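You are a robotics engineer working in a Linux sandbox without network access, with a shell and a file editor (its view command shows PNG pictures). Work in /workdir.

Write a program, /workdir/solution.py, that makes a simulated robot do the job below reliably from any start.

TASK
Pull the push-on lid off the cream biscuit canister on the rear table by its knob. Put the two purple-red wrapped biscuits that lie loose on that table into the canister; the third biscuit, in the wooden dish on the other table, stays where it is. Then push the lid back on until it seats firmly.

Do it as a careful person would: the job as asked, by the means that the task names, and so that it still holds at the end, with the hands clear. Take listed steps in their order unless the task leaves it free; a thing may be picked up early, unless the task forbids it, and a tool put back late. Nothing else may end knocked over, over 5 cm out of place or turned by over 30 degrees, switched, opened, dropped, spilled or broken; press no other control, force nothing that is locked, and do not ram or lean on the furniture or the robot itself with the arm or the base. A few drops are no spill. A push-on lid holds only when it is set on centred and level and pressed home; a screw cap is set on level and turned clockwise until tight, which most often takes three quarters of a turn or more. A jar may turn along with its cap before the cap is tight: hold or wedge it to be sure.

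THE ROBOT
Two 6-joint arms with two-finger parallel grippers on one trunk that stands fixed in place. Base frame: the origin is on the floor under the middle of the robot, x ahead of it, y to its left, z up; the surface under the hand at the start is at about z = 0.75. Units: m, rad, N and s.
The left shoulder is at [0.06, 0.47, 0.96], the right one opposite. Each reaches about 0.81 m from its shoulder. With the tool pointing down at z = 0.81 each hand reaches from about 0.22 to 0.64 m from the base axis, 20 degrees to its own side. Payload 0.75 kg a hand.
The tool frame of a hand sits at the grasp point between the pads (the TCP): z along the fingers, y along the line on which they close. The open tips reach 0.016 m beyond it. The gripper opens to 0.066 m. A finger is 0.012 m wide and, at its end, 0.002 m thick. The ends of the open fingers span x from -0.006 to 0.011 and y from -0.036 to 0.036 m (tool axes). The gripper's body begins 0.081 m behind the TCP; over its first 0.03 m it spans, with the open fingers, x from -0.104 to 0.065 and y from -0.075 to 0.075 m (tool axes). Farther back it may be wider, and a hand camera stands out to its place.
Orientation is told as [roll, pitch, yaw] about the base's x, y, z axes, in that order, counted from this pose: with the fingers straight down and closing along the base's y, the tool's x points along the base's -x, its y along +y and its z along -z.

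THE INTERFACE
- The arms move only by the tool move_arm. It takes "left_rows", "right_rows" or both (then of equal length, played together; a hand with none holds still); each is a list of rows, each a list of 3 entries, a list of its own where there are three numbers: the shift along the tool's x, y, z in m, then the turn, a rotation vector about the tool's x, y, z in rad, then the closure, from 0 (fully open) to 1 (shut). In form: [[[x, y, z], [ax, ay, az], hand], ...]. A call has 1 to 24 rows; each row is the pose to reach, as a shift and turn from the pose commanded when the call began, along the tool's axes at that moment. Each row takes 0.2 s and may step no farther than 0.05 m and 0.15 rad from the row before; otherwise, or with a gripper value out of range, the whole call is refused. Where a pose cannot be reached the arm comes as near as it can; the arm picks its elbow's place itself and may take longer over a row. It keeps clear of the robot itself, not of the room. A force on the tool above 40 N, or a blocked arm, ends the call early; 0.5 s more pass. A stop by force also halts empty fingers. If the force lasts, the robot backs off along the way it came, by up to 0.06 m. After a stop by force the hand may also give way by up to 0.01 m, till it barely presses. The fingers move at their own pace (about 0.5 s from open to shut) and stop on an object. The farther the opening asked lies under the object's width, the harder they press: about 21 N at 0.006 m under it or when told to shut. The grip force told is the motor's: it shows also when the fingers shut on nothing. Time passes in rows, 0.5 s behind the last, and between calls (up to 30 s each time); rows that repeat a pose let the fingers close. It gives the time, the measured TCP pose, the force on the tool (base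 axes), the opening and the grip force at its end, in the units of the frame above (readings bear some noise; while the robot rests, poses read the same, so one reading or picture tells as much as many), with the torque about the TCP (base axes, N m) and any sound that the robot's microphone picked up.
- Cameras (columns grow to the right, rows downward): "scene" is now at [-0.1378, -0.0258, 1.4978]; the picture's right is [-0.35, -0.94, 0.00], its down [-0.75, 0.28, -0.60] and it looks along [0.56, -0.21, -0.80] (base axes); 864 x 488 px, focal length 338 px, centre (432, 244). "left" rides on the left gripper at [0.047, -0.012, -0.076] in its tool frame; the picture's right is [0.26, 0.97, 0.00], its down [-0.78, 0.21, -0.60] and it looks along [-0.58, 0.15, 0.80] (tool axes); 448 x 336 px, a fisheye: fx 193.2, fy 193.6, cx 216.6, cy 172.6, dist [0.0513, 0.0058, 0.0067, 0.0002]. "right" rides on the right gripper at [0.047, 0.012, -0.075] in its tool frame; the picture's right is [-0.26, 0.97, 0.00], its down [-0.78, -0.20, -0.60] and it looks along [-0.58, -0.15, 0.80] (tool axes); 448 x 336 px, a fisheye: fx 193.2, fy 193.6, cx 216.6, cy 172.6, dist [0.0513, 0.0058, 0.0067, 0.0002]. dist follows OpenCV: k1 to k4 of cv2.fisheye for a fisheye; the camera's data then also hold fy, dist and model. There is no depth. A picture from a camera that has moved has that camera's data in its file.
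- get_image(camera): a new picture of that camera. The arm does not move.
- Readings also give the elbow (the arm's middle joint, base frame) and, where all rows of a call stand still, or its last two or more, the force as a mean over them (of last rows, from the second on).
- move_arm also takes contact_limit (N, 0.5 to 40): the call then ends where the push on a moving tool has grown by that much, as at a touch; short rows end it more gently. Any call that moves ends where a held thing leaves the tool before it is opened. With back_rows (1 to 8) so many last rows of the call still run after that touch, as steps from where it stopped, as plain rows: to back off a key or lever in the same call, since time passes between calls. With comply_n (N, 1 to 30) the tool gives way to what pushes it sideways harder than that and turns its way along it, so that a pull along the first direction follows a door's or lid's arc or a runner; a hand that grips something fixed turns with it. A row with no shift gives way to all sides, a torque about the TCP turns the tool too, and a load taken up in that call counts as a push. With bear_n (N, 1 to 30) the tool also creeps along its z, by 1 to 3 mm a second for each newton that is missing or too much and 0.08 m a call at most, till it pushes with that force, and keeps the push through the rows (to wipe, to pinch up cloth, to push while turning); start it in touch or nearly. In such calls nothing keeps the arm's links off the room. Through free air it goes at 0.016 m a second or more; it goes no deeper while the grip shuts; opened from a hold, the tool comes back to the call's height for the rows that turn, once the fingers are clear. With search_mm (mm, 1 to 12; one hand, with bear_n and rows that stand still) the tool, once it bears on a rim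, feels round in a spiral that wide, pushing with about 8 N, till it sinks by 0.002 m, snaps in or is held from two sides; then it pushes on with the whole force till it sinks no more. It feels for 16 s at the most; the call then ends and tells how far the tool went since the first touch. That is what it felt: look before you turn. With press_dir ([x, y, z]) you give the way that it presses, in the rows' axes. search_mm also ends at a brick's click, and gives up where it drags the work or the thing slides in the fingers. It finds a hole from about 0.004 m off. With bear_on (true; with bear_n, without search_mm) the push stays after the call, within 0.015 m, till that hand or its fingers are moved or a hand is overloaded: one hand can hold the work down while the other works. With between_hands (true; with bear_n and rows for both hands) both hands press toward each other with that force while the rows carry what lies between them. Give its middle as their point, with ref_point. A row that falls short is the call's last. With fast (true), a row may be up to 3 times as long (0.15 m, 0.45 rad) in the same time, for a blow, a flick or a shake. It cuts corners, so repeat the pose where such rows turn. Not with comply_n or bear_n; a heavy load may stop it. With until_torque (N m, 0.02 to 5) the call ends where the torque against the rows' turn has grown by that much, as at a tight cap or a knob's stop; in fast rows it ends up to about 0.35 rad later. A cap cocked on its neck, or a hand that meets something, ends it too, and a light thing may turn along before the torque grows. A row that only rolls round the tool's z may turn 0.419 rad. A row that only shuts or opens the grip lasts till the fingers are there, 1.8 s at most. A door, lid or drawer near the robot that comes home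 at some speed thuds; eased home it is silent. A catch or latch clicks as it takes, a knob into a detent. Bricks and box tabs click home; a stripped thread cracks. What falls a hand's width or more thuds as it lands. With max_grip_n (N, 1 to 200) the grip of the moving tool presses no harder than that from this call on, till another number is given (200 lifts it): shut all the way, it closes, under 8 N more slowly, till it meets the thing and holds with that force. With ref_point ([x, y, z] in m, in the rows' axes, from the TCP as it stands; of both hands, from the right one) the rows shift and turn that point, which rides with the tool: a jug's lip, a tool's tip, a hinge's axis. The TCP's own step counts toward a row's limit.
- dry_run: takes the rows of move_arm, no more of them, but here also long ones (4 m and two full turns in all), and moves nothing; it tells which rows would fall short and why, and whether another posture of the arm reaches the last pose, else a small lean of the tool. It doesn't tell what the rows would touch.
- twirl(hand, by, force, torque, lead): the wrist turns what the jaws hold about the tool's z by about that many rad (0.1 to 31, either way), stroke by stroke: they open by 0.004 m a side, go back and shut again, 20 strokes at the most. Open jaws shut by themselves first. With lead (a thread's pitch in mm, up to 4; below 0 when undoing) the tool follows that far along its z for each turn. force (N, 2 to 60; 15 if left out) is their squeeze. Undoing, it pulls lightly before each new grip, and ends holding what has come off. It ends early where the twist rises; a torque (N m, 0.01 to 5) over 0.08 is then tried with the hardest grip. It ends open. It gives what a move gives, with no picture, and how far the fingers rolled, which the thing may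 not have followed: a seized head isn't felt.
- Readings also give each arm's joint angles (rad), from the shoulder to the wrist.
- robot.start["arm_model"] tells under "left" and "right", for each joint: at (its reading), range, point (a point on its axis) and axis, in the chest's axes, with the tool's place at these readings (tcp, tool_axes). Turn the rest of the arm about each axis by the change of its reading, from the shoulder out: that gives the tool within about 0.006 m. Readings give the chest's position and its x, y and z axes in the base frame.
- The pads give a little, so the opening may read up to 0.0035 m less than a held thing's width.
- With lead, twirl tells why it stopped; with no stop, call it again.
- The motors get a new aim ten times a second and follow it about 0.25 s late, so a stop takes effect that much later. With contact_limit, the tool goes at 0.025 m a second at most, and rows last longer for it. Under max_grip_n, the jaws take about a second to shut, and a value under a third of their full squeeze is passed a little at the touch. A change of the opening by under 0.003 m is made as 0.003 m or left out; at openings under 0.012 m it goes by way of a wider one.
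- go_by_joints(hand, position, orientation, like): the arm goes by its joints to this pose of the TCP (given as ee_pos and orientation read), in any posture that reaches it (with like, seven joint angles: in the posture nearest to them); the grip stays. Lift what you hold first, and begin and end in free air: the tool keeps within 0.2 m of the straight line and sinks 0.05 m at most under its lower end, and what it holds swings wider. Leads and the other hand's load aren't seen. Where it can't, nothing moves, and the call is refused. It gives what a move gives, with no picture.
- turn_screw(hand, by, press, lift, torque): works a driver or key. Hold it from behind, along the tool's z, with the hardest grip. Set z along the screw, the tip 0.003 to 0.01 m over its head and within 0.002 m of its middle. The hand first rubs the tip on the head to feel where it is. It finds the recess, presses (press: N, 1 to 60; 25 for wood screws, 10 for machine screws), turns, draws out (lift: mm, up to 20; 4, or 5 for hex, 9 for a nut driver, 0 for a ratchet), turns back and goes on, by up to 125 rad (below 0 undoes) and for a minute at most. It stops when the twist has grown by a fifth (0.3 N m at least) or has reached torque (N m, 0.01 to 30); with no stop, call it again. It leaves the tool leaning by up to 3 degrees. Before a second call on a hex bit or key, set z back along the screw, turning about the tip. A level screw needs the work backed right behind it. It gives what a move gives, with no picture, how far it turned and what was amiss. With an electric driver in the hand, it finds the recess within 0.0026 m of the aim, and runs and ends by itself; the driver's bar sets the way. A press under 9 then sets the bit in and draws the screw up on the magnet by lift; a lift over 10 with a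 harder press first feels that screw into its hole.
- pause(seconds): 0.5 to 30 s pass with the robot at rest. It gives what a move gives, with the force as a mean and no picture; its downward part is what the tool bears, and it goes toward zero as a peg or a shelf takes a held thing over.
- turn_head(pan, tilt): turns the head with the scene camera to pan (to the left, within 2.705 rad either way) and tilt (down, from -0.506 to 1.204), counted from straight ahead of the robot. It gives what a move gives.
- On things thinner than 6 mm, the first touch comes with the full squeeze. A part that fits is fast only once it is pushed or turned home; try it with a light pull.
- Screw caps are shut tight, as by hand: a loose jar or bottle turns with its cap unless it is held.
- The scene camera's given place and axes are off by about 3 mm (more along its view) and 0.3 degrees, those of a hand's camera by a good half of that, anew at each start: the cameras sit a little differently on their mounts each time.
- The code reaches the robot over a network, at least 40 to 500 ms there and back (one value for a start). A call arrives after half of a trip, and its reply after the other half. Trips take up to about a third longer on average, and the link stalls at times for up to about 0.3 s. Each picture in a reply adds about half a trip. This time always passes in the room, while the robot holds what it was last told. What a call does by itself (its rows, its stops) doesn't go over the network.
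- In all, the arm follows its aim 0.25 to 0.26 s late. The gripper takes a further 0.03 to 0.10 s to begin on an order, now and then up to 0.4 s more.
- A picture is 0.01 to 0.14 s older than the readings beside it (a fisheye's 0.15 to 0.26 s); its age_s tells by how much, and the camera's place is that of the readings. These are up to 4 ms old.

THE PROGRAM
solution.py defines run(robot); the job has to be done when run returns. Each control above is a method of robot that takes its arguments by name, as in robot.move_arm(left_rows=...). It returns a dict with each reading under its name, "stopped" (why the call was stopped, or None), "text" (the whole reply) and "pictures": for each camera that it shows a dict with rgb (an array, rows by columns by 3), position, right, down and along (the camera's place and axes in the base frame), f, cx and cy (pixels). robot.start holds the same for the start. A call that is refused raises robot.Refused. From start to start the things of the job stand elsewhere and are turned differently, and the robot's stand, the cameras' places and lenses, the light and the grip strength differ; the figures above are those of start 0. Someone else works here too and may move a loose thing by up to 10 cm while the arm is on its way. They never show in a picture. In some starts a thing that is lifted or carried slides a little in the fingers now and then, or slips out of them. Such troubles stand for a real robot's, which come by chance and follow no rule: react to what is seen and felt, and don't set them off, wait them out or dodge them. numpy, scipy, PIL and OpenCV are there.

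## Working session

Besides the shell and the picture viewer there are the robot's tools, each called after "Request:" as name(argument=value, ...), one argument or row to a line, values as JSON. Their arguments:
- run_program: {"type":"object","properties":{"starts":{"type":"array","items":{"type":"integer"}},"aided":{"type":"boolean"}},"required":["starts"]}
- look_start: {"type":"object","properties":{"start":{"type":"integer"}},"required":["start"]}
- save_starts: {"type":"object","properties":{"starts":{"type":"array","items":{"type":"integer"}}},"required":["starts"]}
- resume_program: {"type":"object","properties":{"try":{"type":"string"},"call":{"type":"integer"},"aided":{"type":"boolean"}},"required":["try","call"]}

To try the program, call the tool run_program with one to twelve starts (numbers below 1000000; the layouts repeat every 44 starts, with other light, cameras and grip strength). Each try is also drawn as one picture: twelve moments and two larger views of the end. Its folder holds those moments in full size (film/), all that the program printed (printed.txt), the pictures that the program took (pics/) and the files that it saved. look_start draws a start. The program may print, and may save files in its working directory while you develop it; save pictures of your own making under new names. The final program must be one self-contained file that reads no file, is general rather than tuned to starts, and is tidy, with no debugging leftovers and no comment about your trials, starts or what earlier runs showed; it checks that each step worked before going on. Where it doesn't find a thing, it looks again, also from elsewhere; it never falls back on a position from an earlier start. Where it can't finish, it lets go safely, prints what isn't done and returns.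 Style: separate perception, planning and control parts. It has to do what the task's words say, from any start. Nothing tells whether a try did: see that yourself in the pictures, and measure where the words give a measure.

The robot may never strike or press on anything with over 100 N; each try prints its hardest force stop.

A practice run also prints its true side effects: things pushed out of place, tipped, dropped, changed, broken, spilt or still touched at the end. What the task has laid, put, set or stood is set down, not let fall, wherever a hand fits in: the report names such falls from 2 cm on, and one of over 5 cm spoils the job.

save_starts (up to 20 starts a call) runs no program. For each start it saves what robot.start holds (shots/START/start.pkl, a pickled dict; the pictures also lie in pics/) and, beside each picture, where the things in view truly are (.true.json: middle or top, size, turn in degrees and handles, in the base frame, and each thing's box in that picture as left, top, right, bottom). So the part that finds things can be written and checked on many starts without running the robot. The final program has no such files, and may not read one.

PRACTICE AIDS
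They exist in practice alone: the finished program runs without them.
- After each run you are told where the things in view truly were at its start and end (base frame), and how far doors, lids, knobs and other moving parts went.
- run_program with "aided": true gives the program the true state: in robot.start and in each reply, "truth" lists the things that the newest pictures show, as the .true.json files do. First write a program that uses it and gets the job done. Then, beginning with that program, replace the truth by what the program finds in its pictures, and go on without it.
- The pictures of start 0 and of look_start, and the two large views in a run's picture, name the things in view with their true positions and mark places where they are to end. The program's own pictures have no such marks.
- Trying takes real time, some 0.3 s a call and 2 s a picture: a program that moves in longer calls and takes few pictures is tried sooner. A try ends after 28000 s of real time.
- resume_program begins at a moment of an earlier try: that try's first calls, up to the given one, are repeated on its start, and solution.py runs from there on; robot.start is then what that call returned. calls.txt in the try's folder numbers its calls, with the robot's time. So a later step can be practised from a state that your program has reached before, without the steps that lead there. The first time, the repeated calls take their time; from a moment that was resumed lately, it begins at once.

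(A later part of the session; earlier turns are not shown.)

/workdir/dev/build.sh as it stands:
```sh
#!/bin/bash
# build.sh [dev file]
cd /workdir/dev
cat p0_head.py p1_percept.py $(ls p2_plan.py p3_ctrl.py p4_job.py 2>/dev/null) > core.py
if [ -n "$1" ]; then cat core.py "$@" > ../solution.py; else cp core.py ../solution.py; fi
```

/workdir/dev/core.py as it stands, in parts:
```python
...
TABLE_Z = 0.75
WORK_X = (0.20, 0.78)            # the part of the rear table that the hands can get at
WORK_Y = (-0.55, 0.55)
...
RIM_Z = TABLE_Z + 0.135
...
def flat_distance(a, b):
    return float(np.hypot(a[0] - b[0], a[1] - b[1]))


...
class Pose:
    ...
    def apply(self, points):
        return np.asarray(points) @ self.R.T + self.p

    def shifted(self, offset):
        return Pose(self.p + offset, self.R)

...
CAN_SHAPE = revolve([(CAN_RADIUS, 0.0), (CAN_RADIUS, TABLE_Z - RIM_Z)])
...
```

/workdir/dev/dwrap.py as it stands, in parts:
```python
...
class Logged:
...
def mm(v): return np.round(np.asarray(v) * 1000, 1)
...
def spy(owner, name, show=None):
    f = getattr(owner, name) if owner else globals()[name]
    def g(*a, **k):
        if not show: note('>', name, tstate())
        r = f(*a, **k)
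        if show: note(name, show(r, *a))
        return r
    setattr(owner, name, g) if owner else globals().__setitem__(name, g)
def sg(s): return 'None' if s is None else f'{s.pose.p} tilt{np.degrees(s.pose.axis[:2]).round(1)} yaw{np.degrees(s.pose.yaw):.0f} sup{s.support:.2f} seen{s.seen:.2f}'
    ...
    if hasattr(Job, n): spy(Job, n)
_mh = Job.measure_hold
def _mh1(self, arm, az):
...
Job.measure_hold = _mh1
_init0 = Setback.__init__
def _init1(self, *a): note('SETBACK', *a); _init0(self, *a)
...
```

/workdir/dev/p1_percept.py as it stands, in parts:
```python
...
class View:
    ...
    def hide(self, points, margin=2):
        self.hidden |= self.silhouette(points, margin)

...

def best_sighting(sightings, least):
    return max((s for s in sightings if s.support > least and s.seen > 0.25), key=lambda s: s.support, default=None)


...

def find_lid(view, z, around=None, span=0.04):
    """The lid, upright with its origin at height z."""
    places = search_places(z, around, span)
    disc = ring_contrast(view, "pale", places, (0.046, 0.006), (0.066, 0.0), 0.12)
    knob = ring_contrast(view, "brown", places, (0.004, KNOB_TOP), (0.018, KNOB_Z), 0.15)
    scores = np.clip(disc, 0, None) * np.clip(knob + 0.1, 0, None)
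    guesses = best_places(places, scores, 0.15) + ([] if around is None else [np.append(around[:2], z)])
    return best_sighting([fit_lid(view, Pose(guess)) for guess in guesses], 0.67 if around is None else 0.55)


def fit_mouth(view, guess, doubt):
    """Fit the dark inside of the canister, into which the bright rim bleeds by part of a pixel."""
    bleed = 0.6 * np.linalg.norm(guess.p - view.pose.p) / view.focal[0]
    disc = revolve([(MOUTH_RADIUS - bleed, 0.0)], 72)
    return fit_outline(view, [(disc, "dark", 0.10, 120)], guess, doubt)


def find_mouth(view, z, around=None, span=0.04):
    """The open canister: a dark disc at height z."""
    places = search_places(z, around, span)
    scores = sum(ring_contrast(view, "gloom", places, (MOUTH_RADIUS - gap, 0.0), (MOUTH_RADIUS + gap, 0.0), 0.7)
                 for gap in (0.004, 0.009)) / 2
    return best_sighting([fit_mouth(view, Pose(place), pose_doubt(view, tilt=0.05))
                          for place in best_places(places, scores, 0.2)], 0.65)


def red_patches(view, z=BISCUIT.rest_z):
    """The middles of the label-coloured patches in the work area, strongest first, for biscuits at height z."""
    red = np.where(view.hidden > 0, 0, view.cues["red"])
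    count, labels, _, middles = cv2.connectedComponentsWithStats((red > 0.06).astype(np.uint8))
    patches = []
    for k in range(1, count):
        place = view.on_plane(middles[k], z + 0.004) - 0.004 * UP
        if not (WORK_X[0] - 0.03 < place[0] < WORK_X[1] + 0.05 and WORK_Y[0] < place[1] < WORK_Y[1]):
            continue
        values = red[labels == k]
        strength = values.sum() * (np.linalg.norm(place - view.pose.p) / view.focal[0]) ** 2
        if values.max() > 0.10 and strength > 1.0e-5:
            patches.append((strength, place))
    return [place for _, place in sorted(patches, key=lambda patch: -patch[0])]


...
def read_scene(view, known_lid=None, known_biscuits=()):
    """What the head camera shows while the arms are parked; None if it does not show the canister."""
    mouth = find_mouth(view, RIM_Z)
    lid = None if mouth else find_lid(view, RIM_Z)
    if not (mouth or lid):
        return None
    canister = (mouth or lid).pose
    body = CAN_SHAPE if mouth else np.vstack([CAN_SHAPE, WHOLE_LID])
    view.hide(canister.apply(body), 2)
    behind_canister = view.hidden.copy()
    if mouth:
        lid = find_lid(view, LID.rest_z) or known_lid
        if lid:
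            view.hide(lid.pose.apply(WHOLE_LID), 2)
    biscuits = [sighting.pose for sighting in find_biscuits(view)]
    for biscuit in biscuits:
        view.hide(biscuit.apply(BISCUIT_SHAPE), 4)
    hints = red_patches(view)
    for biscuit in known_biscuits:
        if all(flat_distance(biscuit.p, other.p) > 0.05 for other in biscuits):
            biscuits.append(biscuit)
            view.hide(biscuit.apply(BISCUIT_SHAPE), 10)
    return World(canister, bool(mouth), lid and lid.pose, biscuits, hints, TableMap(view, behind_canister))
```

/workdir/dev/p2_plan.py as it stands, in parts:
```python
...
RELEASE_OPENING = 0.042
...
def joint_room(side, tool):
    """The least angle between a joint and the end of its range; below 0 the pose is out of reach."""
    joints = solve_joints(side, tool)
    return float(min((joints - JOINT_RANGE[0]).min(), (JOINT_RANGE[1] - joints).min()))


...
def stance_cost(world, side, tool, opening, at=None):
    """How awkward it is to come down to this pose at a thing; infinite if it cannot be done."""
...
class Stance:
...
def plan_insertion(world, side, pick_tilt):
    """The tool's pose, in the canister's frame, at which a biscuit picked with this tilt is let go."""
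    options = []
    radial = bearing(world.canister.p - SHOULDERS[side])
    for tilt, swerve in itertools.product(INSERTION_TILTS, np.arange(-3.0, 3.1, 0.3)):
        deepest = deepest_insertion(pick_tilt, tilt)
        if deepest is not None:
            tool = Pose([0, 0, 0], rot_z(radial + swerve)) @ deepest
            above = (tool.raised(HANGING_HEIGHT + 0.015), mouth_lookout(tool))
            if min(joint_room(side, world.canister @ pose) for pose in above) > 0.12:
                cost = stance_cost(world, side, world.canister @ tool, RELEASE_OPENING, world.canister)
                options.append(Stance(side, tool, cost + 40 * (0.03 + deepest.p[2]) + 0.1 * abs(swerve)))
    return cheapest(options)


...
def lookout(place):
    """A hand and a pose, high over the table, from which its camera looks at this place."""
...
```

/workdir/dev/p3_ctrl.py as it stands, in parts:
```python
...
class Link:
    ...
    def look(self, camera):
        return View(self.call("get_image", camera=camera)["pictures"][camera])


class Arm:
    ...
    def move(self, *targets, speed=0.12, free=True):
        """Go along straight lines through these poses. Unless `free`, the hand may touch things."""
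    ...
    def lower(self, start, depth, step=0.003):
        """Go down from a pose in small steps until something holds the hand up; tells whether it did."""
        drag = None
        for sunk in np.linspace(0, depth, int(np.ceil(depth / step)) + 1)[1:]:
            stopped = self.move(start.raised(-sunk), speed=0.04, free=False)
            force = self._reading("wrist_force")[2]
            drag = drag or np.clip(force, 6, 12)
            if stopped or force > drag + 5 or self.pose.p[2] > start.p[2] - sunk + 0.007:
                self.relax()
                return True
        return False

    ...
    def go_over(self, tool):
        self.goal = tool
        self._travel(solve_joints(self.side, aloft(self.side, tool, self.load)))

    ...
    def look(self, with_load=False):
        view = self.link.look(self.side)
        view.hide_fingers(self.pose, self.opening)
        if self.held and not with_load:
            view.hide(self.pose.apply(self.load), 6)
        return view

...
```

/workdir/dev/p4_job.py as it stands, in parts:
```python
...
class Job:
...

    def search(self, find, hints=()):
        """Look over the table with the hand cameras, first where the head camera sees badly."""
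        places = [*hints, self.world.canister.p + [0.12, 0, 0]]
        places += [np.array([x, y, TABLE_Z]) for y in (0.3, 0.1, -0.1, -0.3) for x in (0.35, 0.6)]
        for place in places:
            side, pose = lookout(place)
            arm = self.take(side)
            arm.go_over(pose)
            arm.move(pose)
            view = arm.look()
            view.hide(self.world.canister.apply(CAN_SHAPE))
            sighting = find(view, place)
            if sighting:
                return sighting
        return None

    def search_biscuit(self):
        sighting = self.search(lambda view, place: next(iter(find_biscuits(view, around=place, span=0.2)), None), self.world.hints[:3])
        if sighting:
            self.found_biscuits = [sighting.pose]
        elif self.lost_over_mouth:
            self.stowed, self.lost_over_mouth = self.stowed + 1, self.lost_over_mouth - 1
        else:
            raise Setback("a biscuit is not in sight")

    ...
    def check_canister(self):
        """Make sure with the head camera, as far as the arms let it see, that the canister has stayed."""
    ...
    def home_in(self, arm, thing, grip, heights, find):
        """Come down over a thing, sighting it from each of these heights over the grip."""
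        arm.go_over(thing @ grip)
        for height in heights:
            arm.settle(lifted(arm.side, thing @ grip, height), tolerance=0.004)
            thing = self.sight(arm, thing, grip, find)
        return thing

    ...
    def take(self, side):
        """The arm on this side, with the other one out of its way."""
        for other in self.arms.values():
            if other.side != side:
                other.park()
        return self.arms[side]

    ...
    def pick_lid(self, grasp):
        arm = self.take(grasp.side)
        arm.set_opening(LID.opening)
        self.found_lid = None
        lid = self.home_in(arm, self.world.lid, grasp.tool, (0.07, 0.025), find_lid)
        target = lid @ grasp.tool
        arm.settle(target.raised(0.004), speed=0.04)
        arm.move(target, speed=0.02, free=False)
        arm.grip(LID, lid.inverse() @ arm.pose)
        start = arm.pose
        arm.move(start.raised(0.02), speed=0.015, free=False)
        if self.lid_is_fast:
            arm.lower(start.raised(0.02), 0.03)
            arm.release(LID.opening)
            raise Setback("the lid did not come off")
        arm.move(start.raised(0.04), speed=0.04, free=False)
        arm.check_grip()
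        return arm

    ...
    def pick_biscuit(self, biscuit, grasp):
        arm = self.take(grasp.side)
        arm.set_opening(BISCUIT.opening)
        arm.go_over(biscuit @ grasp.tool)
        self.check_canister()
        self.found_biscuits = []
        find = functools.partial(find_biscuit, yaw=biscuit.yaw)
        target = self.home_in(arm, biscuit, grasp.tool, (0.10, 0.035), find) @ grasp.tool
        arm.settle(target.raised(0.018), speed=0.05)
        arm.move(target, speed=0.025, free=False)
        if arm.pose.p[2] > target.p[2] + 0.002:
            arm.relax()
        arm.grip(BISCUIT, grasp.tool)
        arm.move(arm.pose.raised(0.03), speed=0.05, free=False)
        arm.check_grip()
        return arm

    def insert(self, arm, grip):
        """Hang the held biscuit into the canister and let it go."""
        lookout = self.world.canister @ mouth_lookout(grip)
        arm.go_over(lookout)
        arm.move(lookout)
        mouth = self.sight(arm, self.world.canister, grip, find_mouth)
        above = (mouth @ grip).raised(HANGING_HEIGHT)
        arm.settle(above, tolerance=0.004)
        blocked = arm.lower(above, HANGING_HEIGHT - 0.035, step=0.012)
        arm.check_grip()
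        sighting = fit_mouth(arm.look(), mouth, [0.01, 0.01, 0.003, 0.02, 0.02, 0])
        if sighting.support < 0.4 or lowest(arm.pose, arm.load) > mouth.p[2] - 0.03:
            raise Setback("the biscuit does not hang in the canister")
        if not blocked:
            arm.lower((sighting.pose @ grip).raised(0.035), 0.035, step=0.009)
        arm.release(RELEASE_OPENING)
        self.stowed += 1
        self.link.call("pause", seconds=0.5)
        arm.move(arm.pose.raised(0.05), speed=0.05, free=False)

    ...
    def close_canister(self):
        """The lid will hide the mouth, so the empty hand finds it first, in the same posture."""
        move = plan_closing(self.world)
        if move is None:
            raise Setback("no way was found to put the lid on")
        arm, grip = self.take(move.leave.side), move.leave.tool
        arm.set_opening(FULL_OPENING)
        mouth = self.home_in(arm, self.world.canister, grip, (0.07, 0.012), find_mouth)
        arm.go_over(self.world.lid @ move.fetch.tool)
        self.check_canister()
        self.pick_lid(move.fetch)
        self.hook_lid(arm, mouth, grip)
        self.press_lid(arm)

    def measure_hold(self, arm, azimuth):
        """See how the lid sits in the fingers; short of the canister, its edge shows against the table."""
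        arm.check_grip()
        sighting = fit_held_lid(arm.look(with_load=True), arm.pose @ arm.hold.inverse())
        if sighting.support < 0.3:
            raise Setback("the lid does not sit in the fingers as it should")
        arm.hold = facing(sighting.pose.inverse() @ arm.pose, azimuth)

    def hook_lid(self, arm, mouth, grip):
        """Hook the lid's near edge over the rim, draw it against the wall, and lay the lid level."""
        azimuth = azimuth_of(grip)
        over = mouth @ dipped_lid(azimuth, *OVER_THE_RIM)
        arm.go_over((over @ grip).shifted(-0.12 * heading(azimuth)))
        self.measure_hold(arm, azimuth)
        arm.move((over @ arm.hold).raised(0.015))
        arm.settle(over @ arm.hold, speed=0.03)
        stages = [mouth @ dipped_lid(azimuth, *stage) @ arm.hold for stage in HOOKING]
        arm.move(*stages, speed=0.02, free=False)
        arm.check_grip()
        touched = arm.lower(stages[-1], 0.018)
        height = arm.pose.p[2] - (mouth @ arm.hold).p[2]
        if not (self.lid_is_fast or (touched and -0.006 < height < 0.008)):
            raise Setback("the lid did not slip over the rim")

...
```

```bash
cd /workdir/dev; python3 - <<'E'
def sub(f,a,b):
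    s=open(f).read(); assert s.count(a)==1,(f,a,s.count(a)); open(f,'w').write(s.replace(a,b))
sub('p1_percept.py','''    mouth = find_mouth(view, RIM_Z)
    lid = None if mouth else find_lid(view, RIM_Z)
    if not (mouth or lid):
''','''    mouth, lid = find_mouth(view, RIM_Z), find_lid(view, RIM_Z)
    if mouth and lid and mouth.support < lid.support + 0.1:      # a mouth's outline is the easier one to match
        mouth = None
    if not (mouth or lid):
''')
sub('p1_percept.py','''def find_lid(view, z, around=None, span=0.04):''','''def find_lid(view, z, around=None, span=0.04, least=0.67):''')
sub('p1_percept.py','''for guess in guesses], 0.67 if around is None else 0.55)''','''for guess in guesses], least)''')
sub('p1_percept.py','''def best_sighting(sightings, least):
    return max((s for s in sightings if s.support > least and s.seen > 0.25), key=lambda s: s.support, default=None)
''','''def in_work_area(place, margin=0.04):
    return all(low - margin < value < high + margin for value, (low, high) in zip(place, (WORK_X, WORK_Y)))


def best_sighting(sightings, least):
    good = [s for s in sightings if s.support > least and s.seen > 0.25 and in_work_area(s.pose.p)]
    return max(good, key=lambda s: s.support, default=None)
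''')
sub('p1_percept.py','''        if not (WORK_X[0] - 0.03 < place[0] < WORK_X[1] + 0.05 and WORK_Y[0] < place[1] < WORK_Y[1]):
''','''        if not in_work_area(place):
''')
sub('p1_percept.py','''def find_mouth(view''','''def fit_mouth_arc(view, guess):
    """Fit the mouth from close over it, where only an arc of it shows between the fingers."""
    nudges = itertools.product((0.0, -0.008, 0.008), repeat=2)
    return max((fit_mouth(view, guess.shifted([x, y, 0]), [0.01, 0.01, 0.003, 0.02, 0.02, 0]) for x, y in nudges),
               key=lambda sighting: sighting.support - 5 * flat_distance(sighting.pose.p, guess.p))


def find_mouth(view''')
sub('p4_job.py','''fit_mouth(arm.look(), mouth, [0.01, 0.01, 0.003, 0.02, 0.02, 0])''','''fit_mouth_arc(arm.look(), mouth)''')
sub('p4_job.py','''        lid = self.home_in(arm, self.world.lid, grasp.tool, (0.07, 0.025), find_lid)''','''        lid = self.home_in(arm, self.world.lid, grasp.tool, (0.07, 0.025), functools.partial(find_lid, least=0.55))''')
sub('p3_ctrl.py','start.p[2] - sunk + 0.007:','start.p[2] - sunk + step + 0.004:')
sub('p2_plan.py','''            if min(joint_room(side, world.canister @ pose) for pose in above) > 0.12:
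                cost = stance_cost(world, side, world.canister @ tool, RELEASE_OPENING, world.canister)
                options.append(Stance(side, tool, cost + 40 * (0.03 + deepest.p[2]) + 0.1 * abs(swerve)))
''','''            room = min(joint_room(side, world.canister @ pose) for pose in above)
            if room > 0.12:
                cost = stance_cost(world, side, world.canister @ tool, RELEASE_OPENING, world.canister)
                cost += 40 * (0.03 + deepest.p[2]) + 0.1 * abs(swerve) + max(0.35 - room, 0)
                options.append(Stance(side, tool, cost))
''')
s=open('p4_job.py').read()
i=s.index('    def search(self'); j=s.index('    def search_biscuit')
s=s[:i]+'''    def look_from_above(self, place):
        side, pose = lookout(place)
        arm = self.take(side)
        arm.go_over(pose)
        arm.move(pose)
        view = arm.look()
        view.hide(self.world.canister.apply(CAN_SHAPE))
        return view

    def search(self, find, hints=()):
        """Look over the table with the hand cameras, first where the head camera sees badly."""
        places = [*hints, self.world.canister.p + [0.12, 0, 0]]
        places += [np.array([x, y, TABLE_Z]) for y in (0.3, 0.1, -0.1, -0.3) for x in (0.35, 0.6)]
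        for place in places:
            glimpse = find(self.look_from_above(place), place)
            if glimpse:
                closer = find(self.look_from_above(glimpse.pose.p), glimpse.pose.p)
                return max(filter(None, (glimpse, closer)), key=lambda sighting: sighting.support * sighting.seen)
        return None

'''+s[j:]
open('p4_job.py','w').write(s)
sub('p4_job.py','''        self.measure_hold(arm, azimuth)
''','''        self.check_canister()
        self.measure_hold(arm, azimuth)
''')
sub('p4_job.py','''        arm.go_over(self.world.lid @ move.fetch.tool)
        self.check_canister()
''','')
s=open('dwrap.py').read(); i=s.index('_mh = Job'); j=s.index('_init0 = Setback')
s=s[:i]+"spy(None, 'fit_mouth_arc', lambda r, v, g: f'{sg(r)} d{mm(r.pose.p - g.p)}')\n"+s[j:]
open('dwrap.py','w').write(s)
E
./build.sh dwrap.py; sed -n '/def close_canister/,/def press_lid/p' p4_job.py
```

```text
    def close_canister(self):
        """The lid will hide the mouth, so the empty hand finds it first, in the same posture."""
        move = plan_closing(self.world)
        if move is None:
            raise Setback("no way was found to put the lid on")
        arm, grip = self.take(move.leave.side), move.leave.tool
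        arm.set_opening(FULL_OPENING)
        mouth = self.home_in(arm, self.world.canister, grip, (0.07, 0.012), find_mouth)
        self.pick_lid(move.fetch)
        self.hook_lid(arm, mouth, grip)
        self.press_lid(arm)

    def measure_hold(self, arm, azimuth):
        """See how the lid sits in the fingers; short of the canister, its edge shows against the table."""
        arm.check_grip()
        sighting = fit_held_lid(arm.look(with_load=True), arm.pose @ arm.hold.inverse())
        if sighting.support < 0.3:
            raise Setback("the lid does not sit in the fingers as it should")
        arm.hold = facing(sighting.pose.inverse() @ arm.pose, azimuth)

    def hook_lid(self, arm, mouth, grip):
        """Hook the lid's near edge over the rim, draw it against the wall, and lay the lid level."""
        azimuth = azimuth_of(grip)
        over = mouth @ dipped_lid(azimuth, *OVER_THE_RIM)
        arm.go_over((over @ grip).shifted(-0.12 * heading(azimuth)))
        self.check_canister()
        self.measure_hold(arm, azimuth)
        arm.move((over @ arm.hold).raised(0.015))
        arm.settle(over @ arm.hold, speed=0.03)
        stages = [mouth @ dipped_lid(azimuth, *stage) @ arm.hold for stage in HOOKING]
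        arm.move(*stages, speed=0.02, free=False)
        arm.check_grip()
        touched = arm.lower(stages[-1], 0.018)
        height = arm.pose.p[2] - (mouth @ arm.hold).p[2]
        if not (self.lid_is_fast or (touched and -0.006 < height < 0.008)):
            raise Setback("the lid did not slip over the rim")

    def press_lid(self, arm):
```

```bash
cd /workdir/dev; ls; wc -l p*.py core.py ../solution.py; cat build.sh; cat dwrap.py
```

```text
build.sh
cal_bis.py
cal_knob.py
cal_lid.py
cam0.py
core.py
d_fake.py
d_fill.py
d_survey.py
dbg.py
dwrap.py
e1.py
e2.py
e3.py
e4.py
e5.py
e6.py
e7.py
feat.py
kin0.py
lib0.py
mk_survey.py
notes.sh
ov.py
p0_head.py
p1_percept.py
p2_plan.py
p3_ctrl.py
p4_job.py
rect.py
reg_k.py
sheet.py
show.py
survey.pkl
t_elb.py
t_false.py
t_false2.py
t_held.py
t_knob.py
t_lag.py
t_lag2.py
t_lag3.py
t_lidmc.py
t_map.py
t_moved.py
t_off.py
t_plan.py
t_scene.py
t_vis.py
t_wall.py
v_fit.py
v_hand.py
v_lid.py
   186 p0_head.py
   411 p1_percept.py
   368 p2_plan.py
   227 p3_ctrl.py
   332 p4_job.py
  1524 core.py
  1596 ../solution.py
  4644 total
#!/bin/bash
# build.sh [dev file]
cd /workdir/dev
cat p0_head.py p1_percept.py $(ls p2_plan.py p3_ctrl.py p4_job.py 2>/dev/null) > core.py
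if [ -n "$1" ]; then cat core.py "$@" > ../solution.py; else cp core.py ../solution.py; fi
# ---------------- development wrapper ----------------
import pickle, time, traceback
np.set_printoptions(precision=4, suppress=True, linewidth=170)
class Logged:
    def __init__(s, robot):
        s._r = robot; s.start = robot.start; s.Refused = robot.Refused; s.log = [('start', {}, robot.start)]; s.last = robot.start
    def __getattr__(s, name):
        def f(**k):
            r = getattr(s._r, name)(**k)
            s.log.append((name, k, r))
            if 'truth' in r: s.last = r
            if r.get('stopped') or r.get('heard'): note(name, 'stopped:', r.get('stopped'), 'heard:', r.get('heard'))
            return r
        return f
    def save(s):
        pickle.dump(s.log, open('log.pkl', 'wb'))
        pickle.dump(LAGS, open('lags.pkl', 'wb'))
        open('notes.txt', 'w').write('\n'.join(NOTES) + '\n')
LAGS = []; NOTES = []; ROBOT = None
def note(*a): NOTES.append(f'{len(ROBOT.log) - 1:3d} ' + ' '.join(map(str, a)))
def mm(v): return np.round(np.asarray(v) * 1000, 1)
def truth(name):
    return [t for t in ROBOT.last.get('truth', []) if t['name'] == name]
def tstate():
    return ' '.join(f"{t['name'][:3]}{t['centre']}t{t['tilt']}" for n in ('biscuit canister', 'lid', 'wrapped biscuit') for t in truth(n) if t['centre'][0] < .9)
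def rel(az=0.0):
    c, l = truth('biscuit canister'), truth('lid')
    if not (c and l): return 'unseen ' + tstate()
    d = rot_z(-az) @ (np.array(l[0]['centre']) - c[0]['centre'] - [0, 0, .076])
    return f"lid{mm(d).round()} t{l[0]['tilt']} can{c[0]['centre']} t{c[0]['tilt']}"
_follow0 = Arm._follow
def _follow1(self, path, free, **o):
    st = self.joints; way = np.sign(path[-1] - (path[-2] if len(path) > 1 else st))
    r = _follow0(self, path, free, **o)
    if self.command_known:
        LAGS.append(dict(i=len(ROBOT.log) - 1, side=self.side, free=free, start=st, target=path[-1], cmd=solve_joints(self.side, self.command), meas=self.joints, way=way, n=len(path),
                         wrench=np.r_[self._reading('wrist_force'), self._reading('ft_torque')], err=self.pose.p - tool_pose(self.side, path[-1]).p))
    return r
Arm._follow = _follow1
def spy(owner, name, show=None):
    f = getattr(owner, name) if owner else globals()[name]
    def g(*a, **k):
        if not show: note('>', name, tstate())
        r = f(*a, **k)
        if show: note(name, show(r, *a))
        return r
    setattr(owner, name, g) if owner else globals().__setitem__(name, g)
def sg(s): return 'None' if s is None else f'{s.pose.p} tilt{np.degrees(s.pose.axis[:2]).round(1)} yaw{np.degrees(s.pose.yaw):.0f} sup{s.support:.2f} seen{s.seen:.2f}'
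spy(None, 'find_lid', lambda r, v, *a: ('S ' if v.fisheye is None else 'H ') + sg(r))
spy(None, 'find_mouth', lambda r, v, *a: ('S ' if v.fisheye is None else 'H ') + sg(r))
spy(None, 'find_biscuits', lambda r, v, *a: ('S ' if v.fisheye is None else 'H ') + ' | '.join(map(sg, r)))
spy(Arm, 'lower', lambda r, s, st, *a: f'{r} sunk {mm(st.p - s.pose.p)} {rel() if s.held is LID and s.pose.p[2] > .87 else tstate()}')
spy(None, 'fit_held_lid', lambda r, v, g: f'{sg(r)} d{mm(r.pose.p - g.p)} {np.degrees(angle_between(r.pose.axis, g.axis)):.1f}')
spy(Arm, 'push', lambda r, s, f: f"{f} {s._reading('wrist_force')} {rel()}")
spy(Arm, 'grip', lambda r, s, *a: f'{s.opening} {tstate()}')
for n in ('open_canister', 'pick_biscuit', 'insert', 'put_down', 'search', 'close_canister', 'survey', 'set_aside', 'hook_lid'):
    if hasattr(Job, n): spy(Job, n)
spy(None, 'fit_mouth_arc', lambda r, v, g: f'{sg(r)} d{mm(r.pose.p - g.p)}')
_init0 = Setback.__init__
def _init1(self, *a): note('SETBACK', *a); _init0(self, *a)
Setback.__init__ = _init1
main = globals().get('run')
def run(robot):
    global ROBOT
    ROBOT = robot = Logged(robot)
    try:
        main(robot)
    except Exception:
        print(traceback.format_exc()[-900:])
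    finally:
        print('END', rel(), [t['centre'] for t in truth('wrapped biscuit') if t['centre'][0] < .9])
        robot.save()
```

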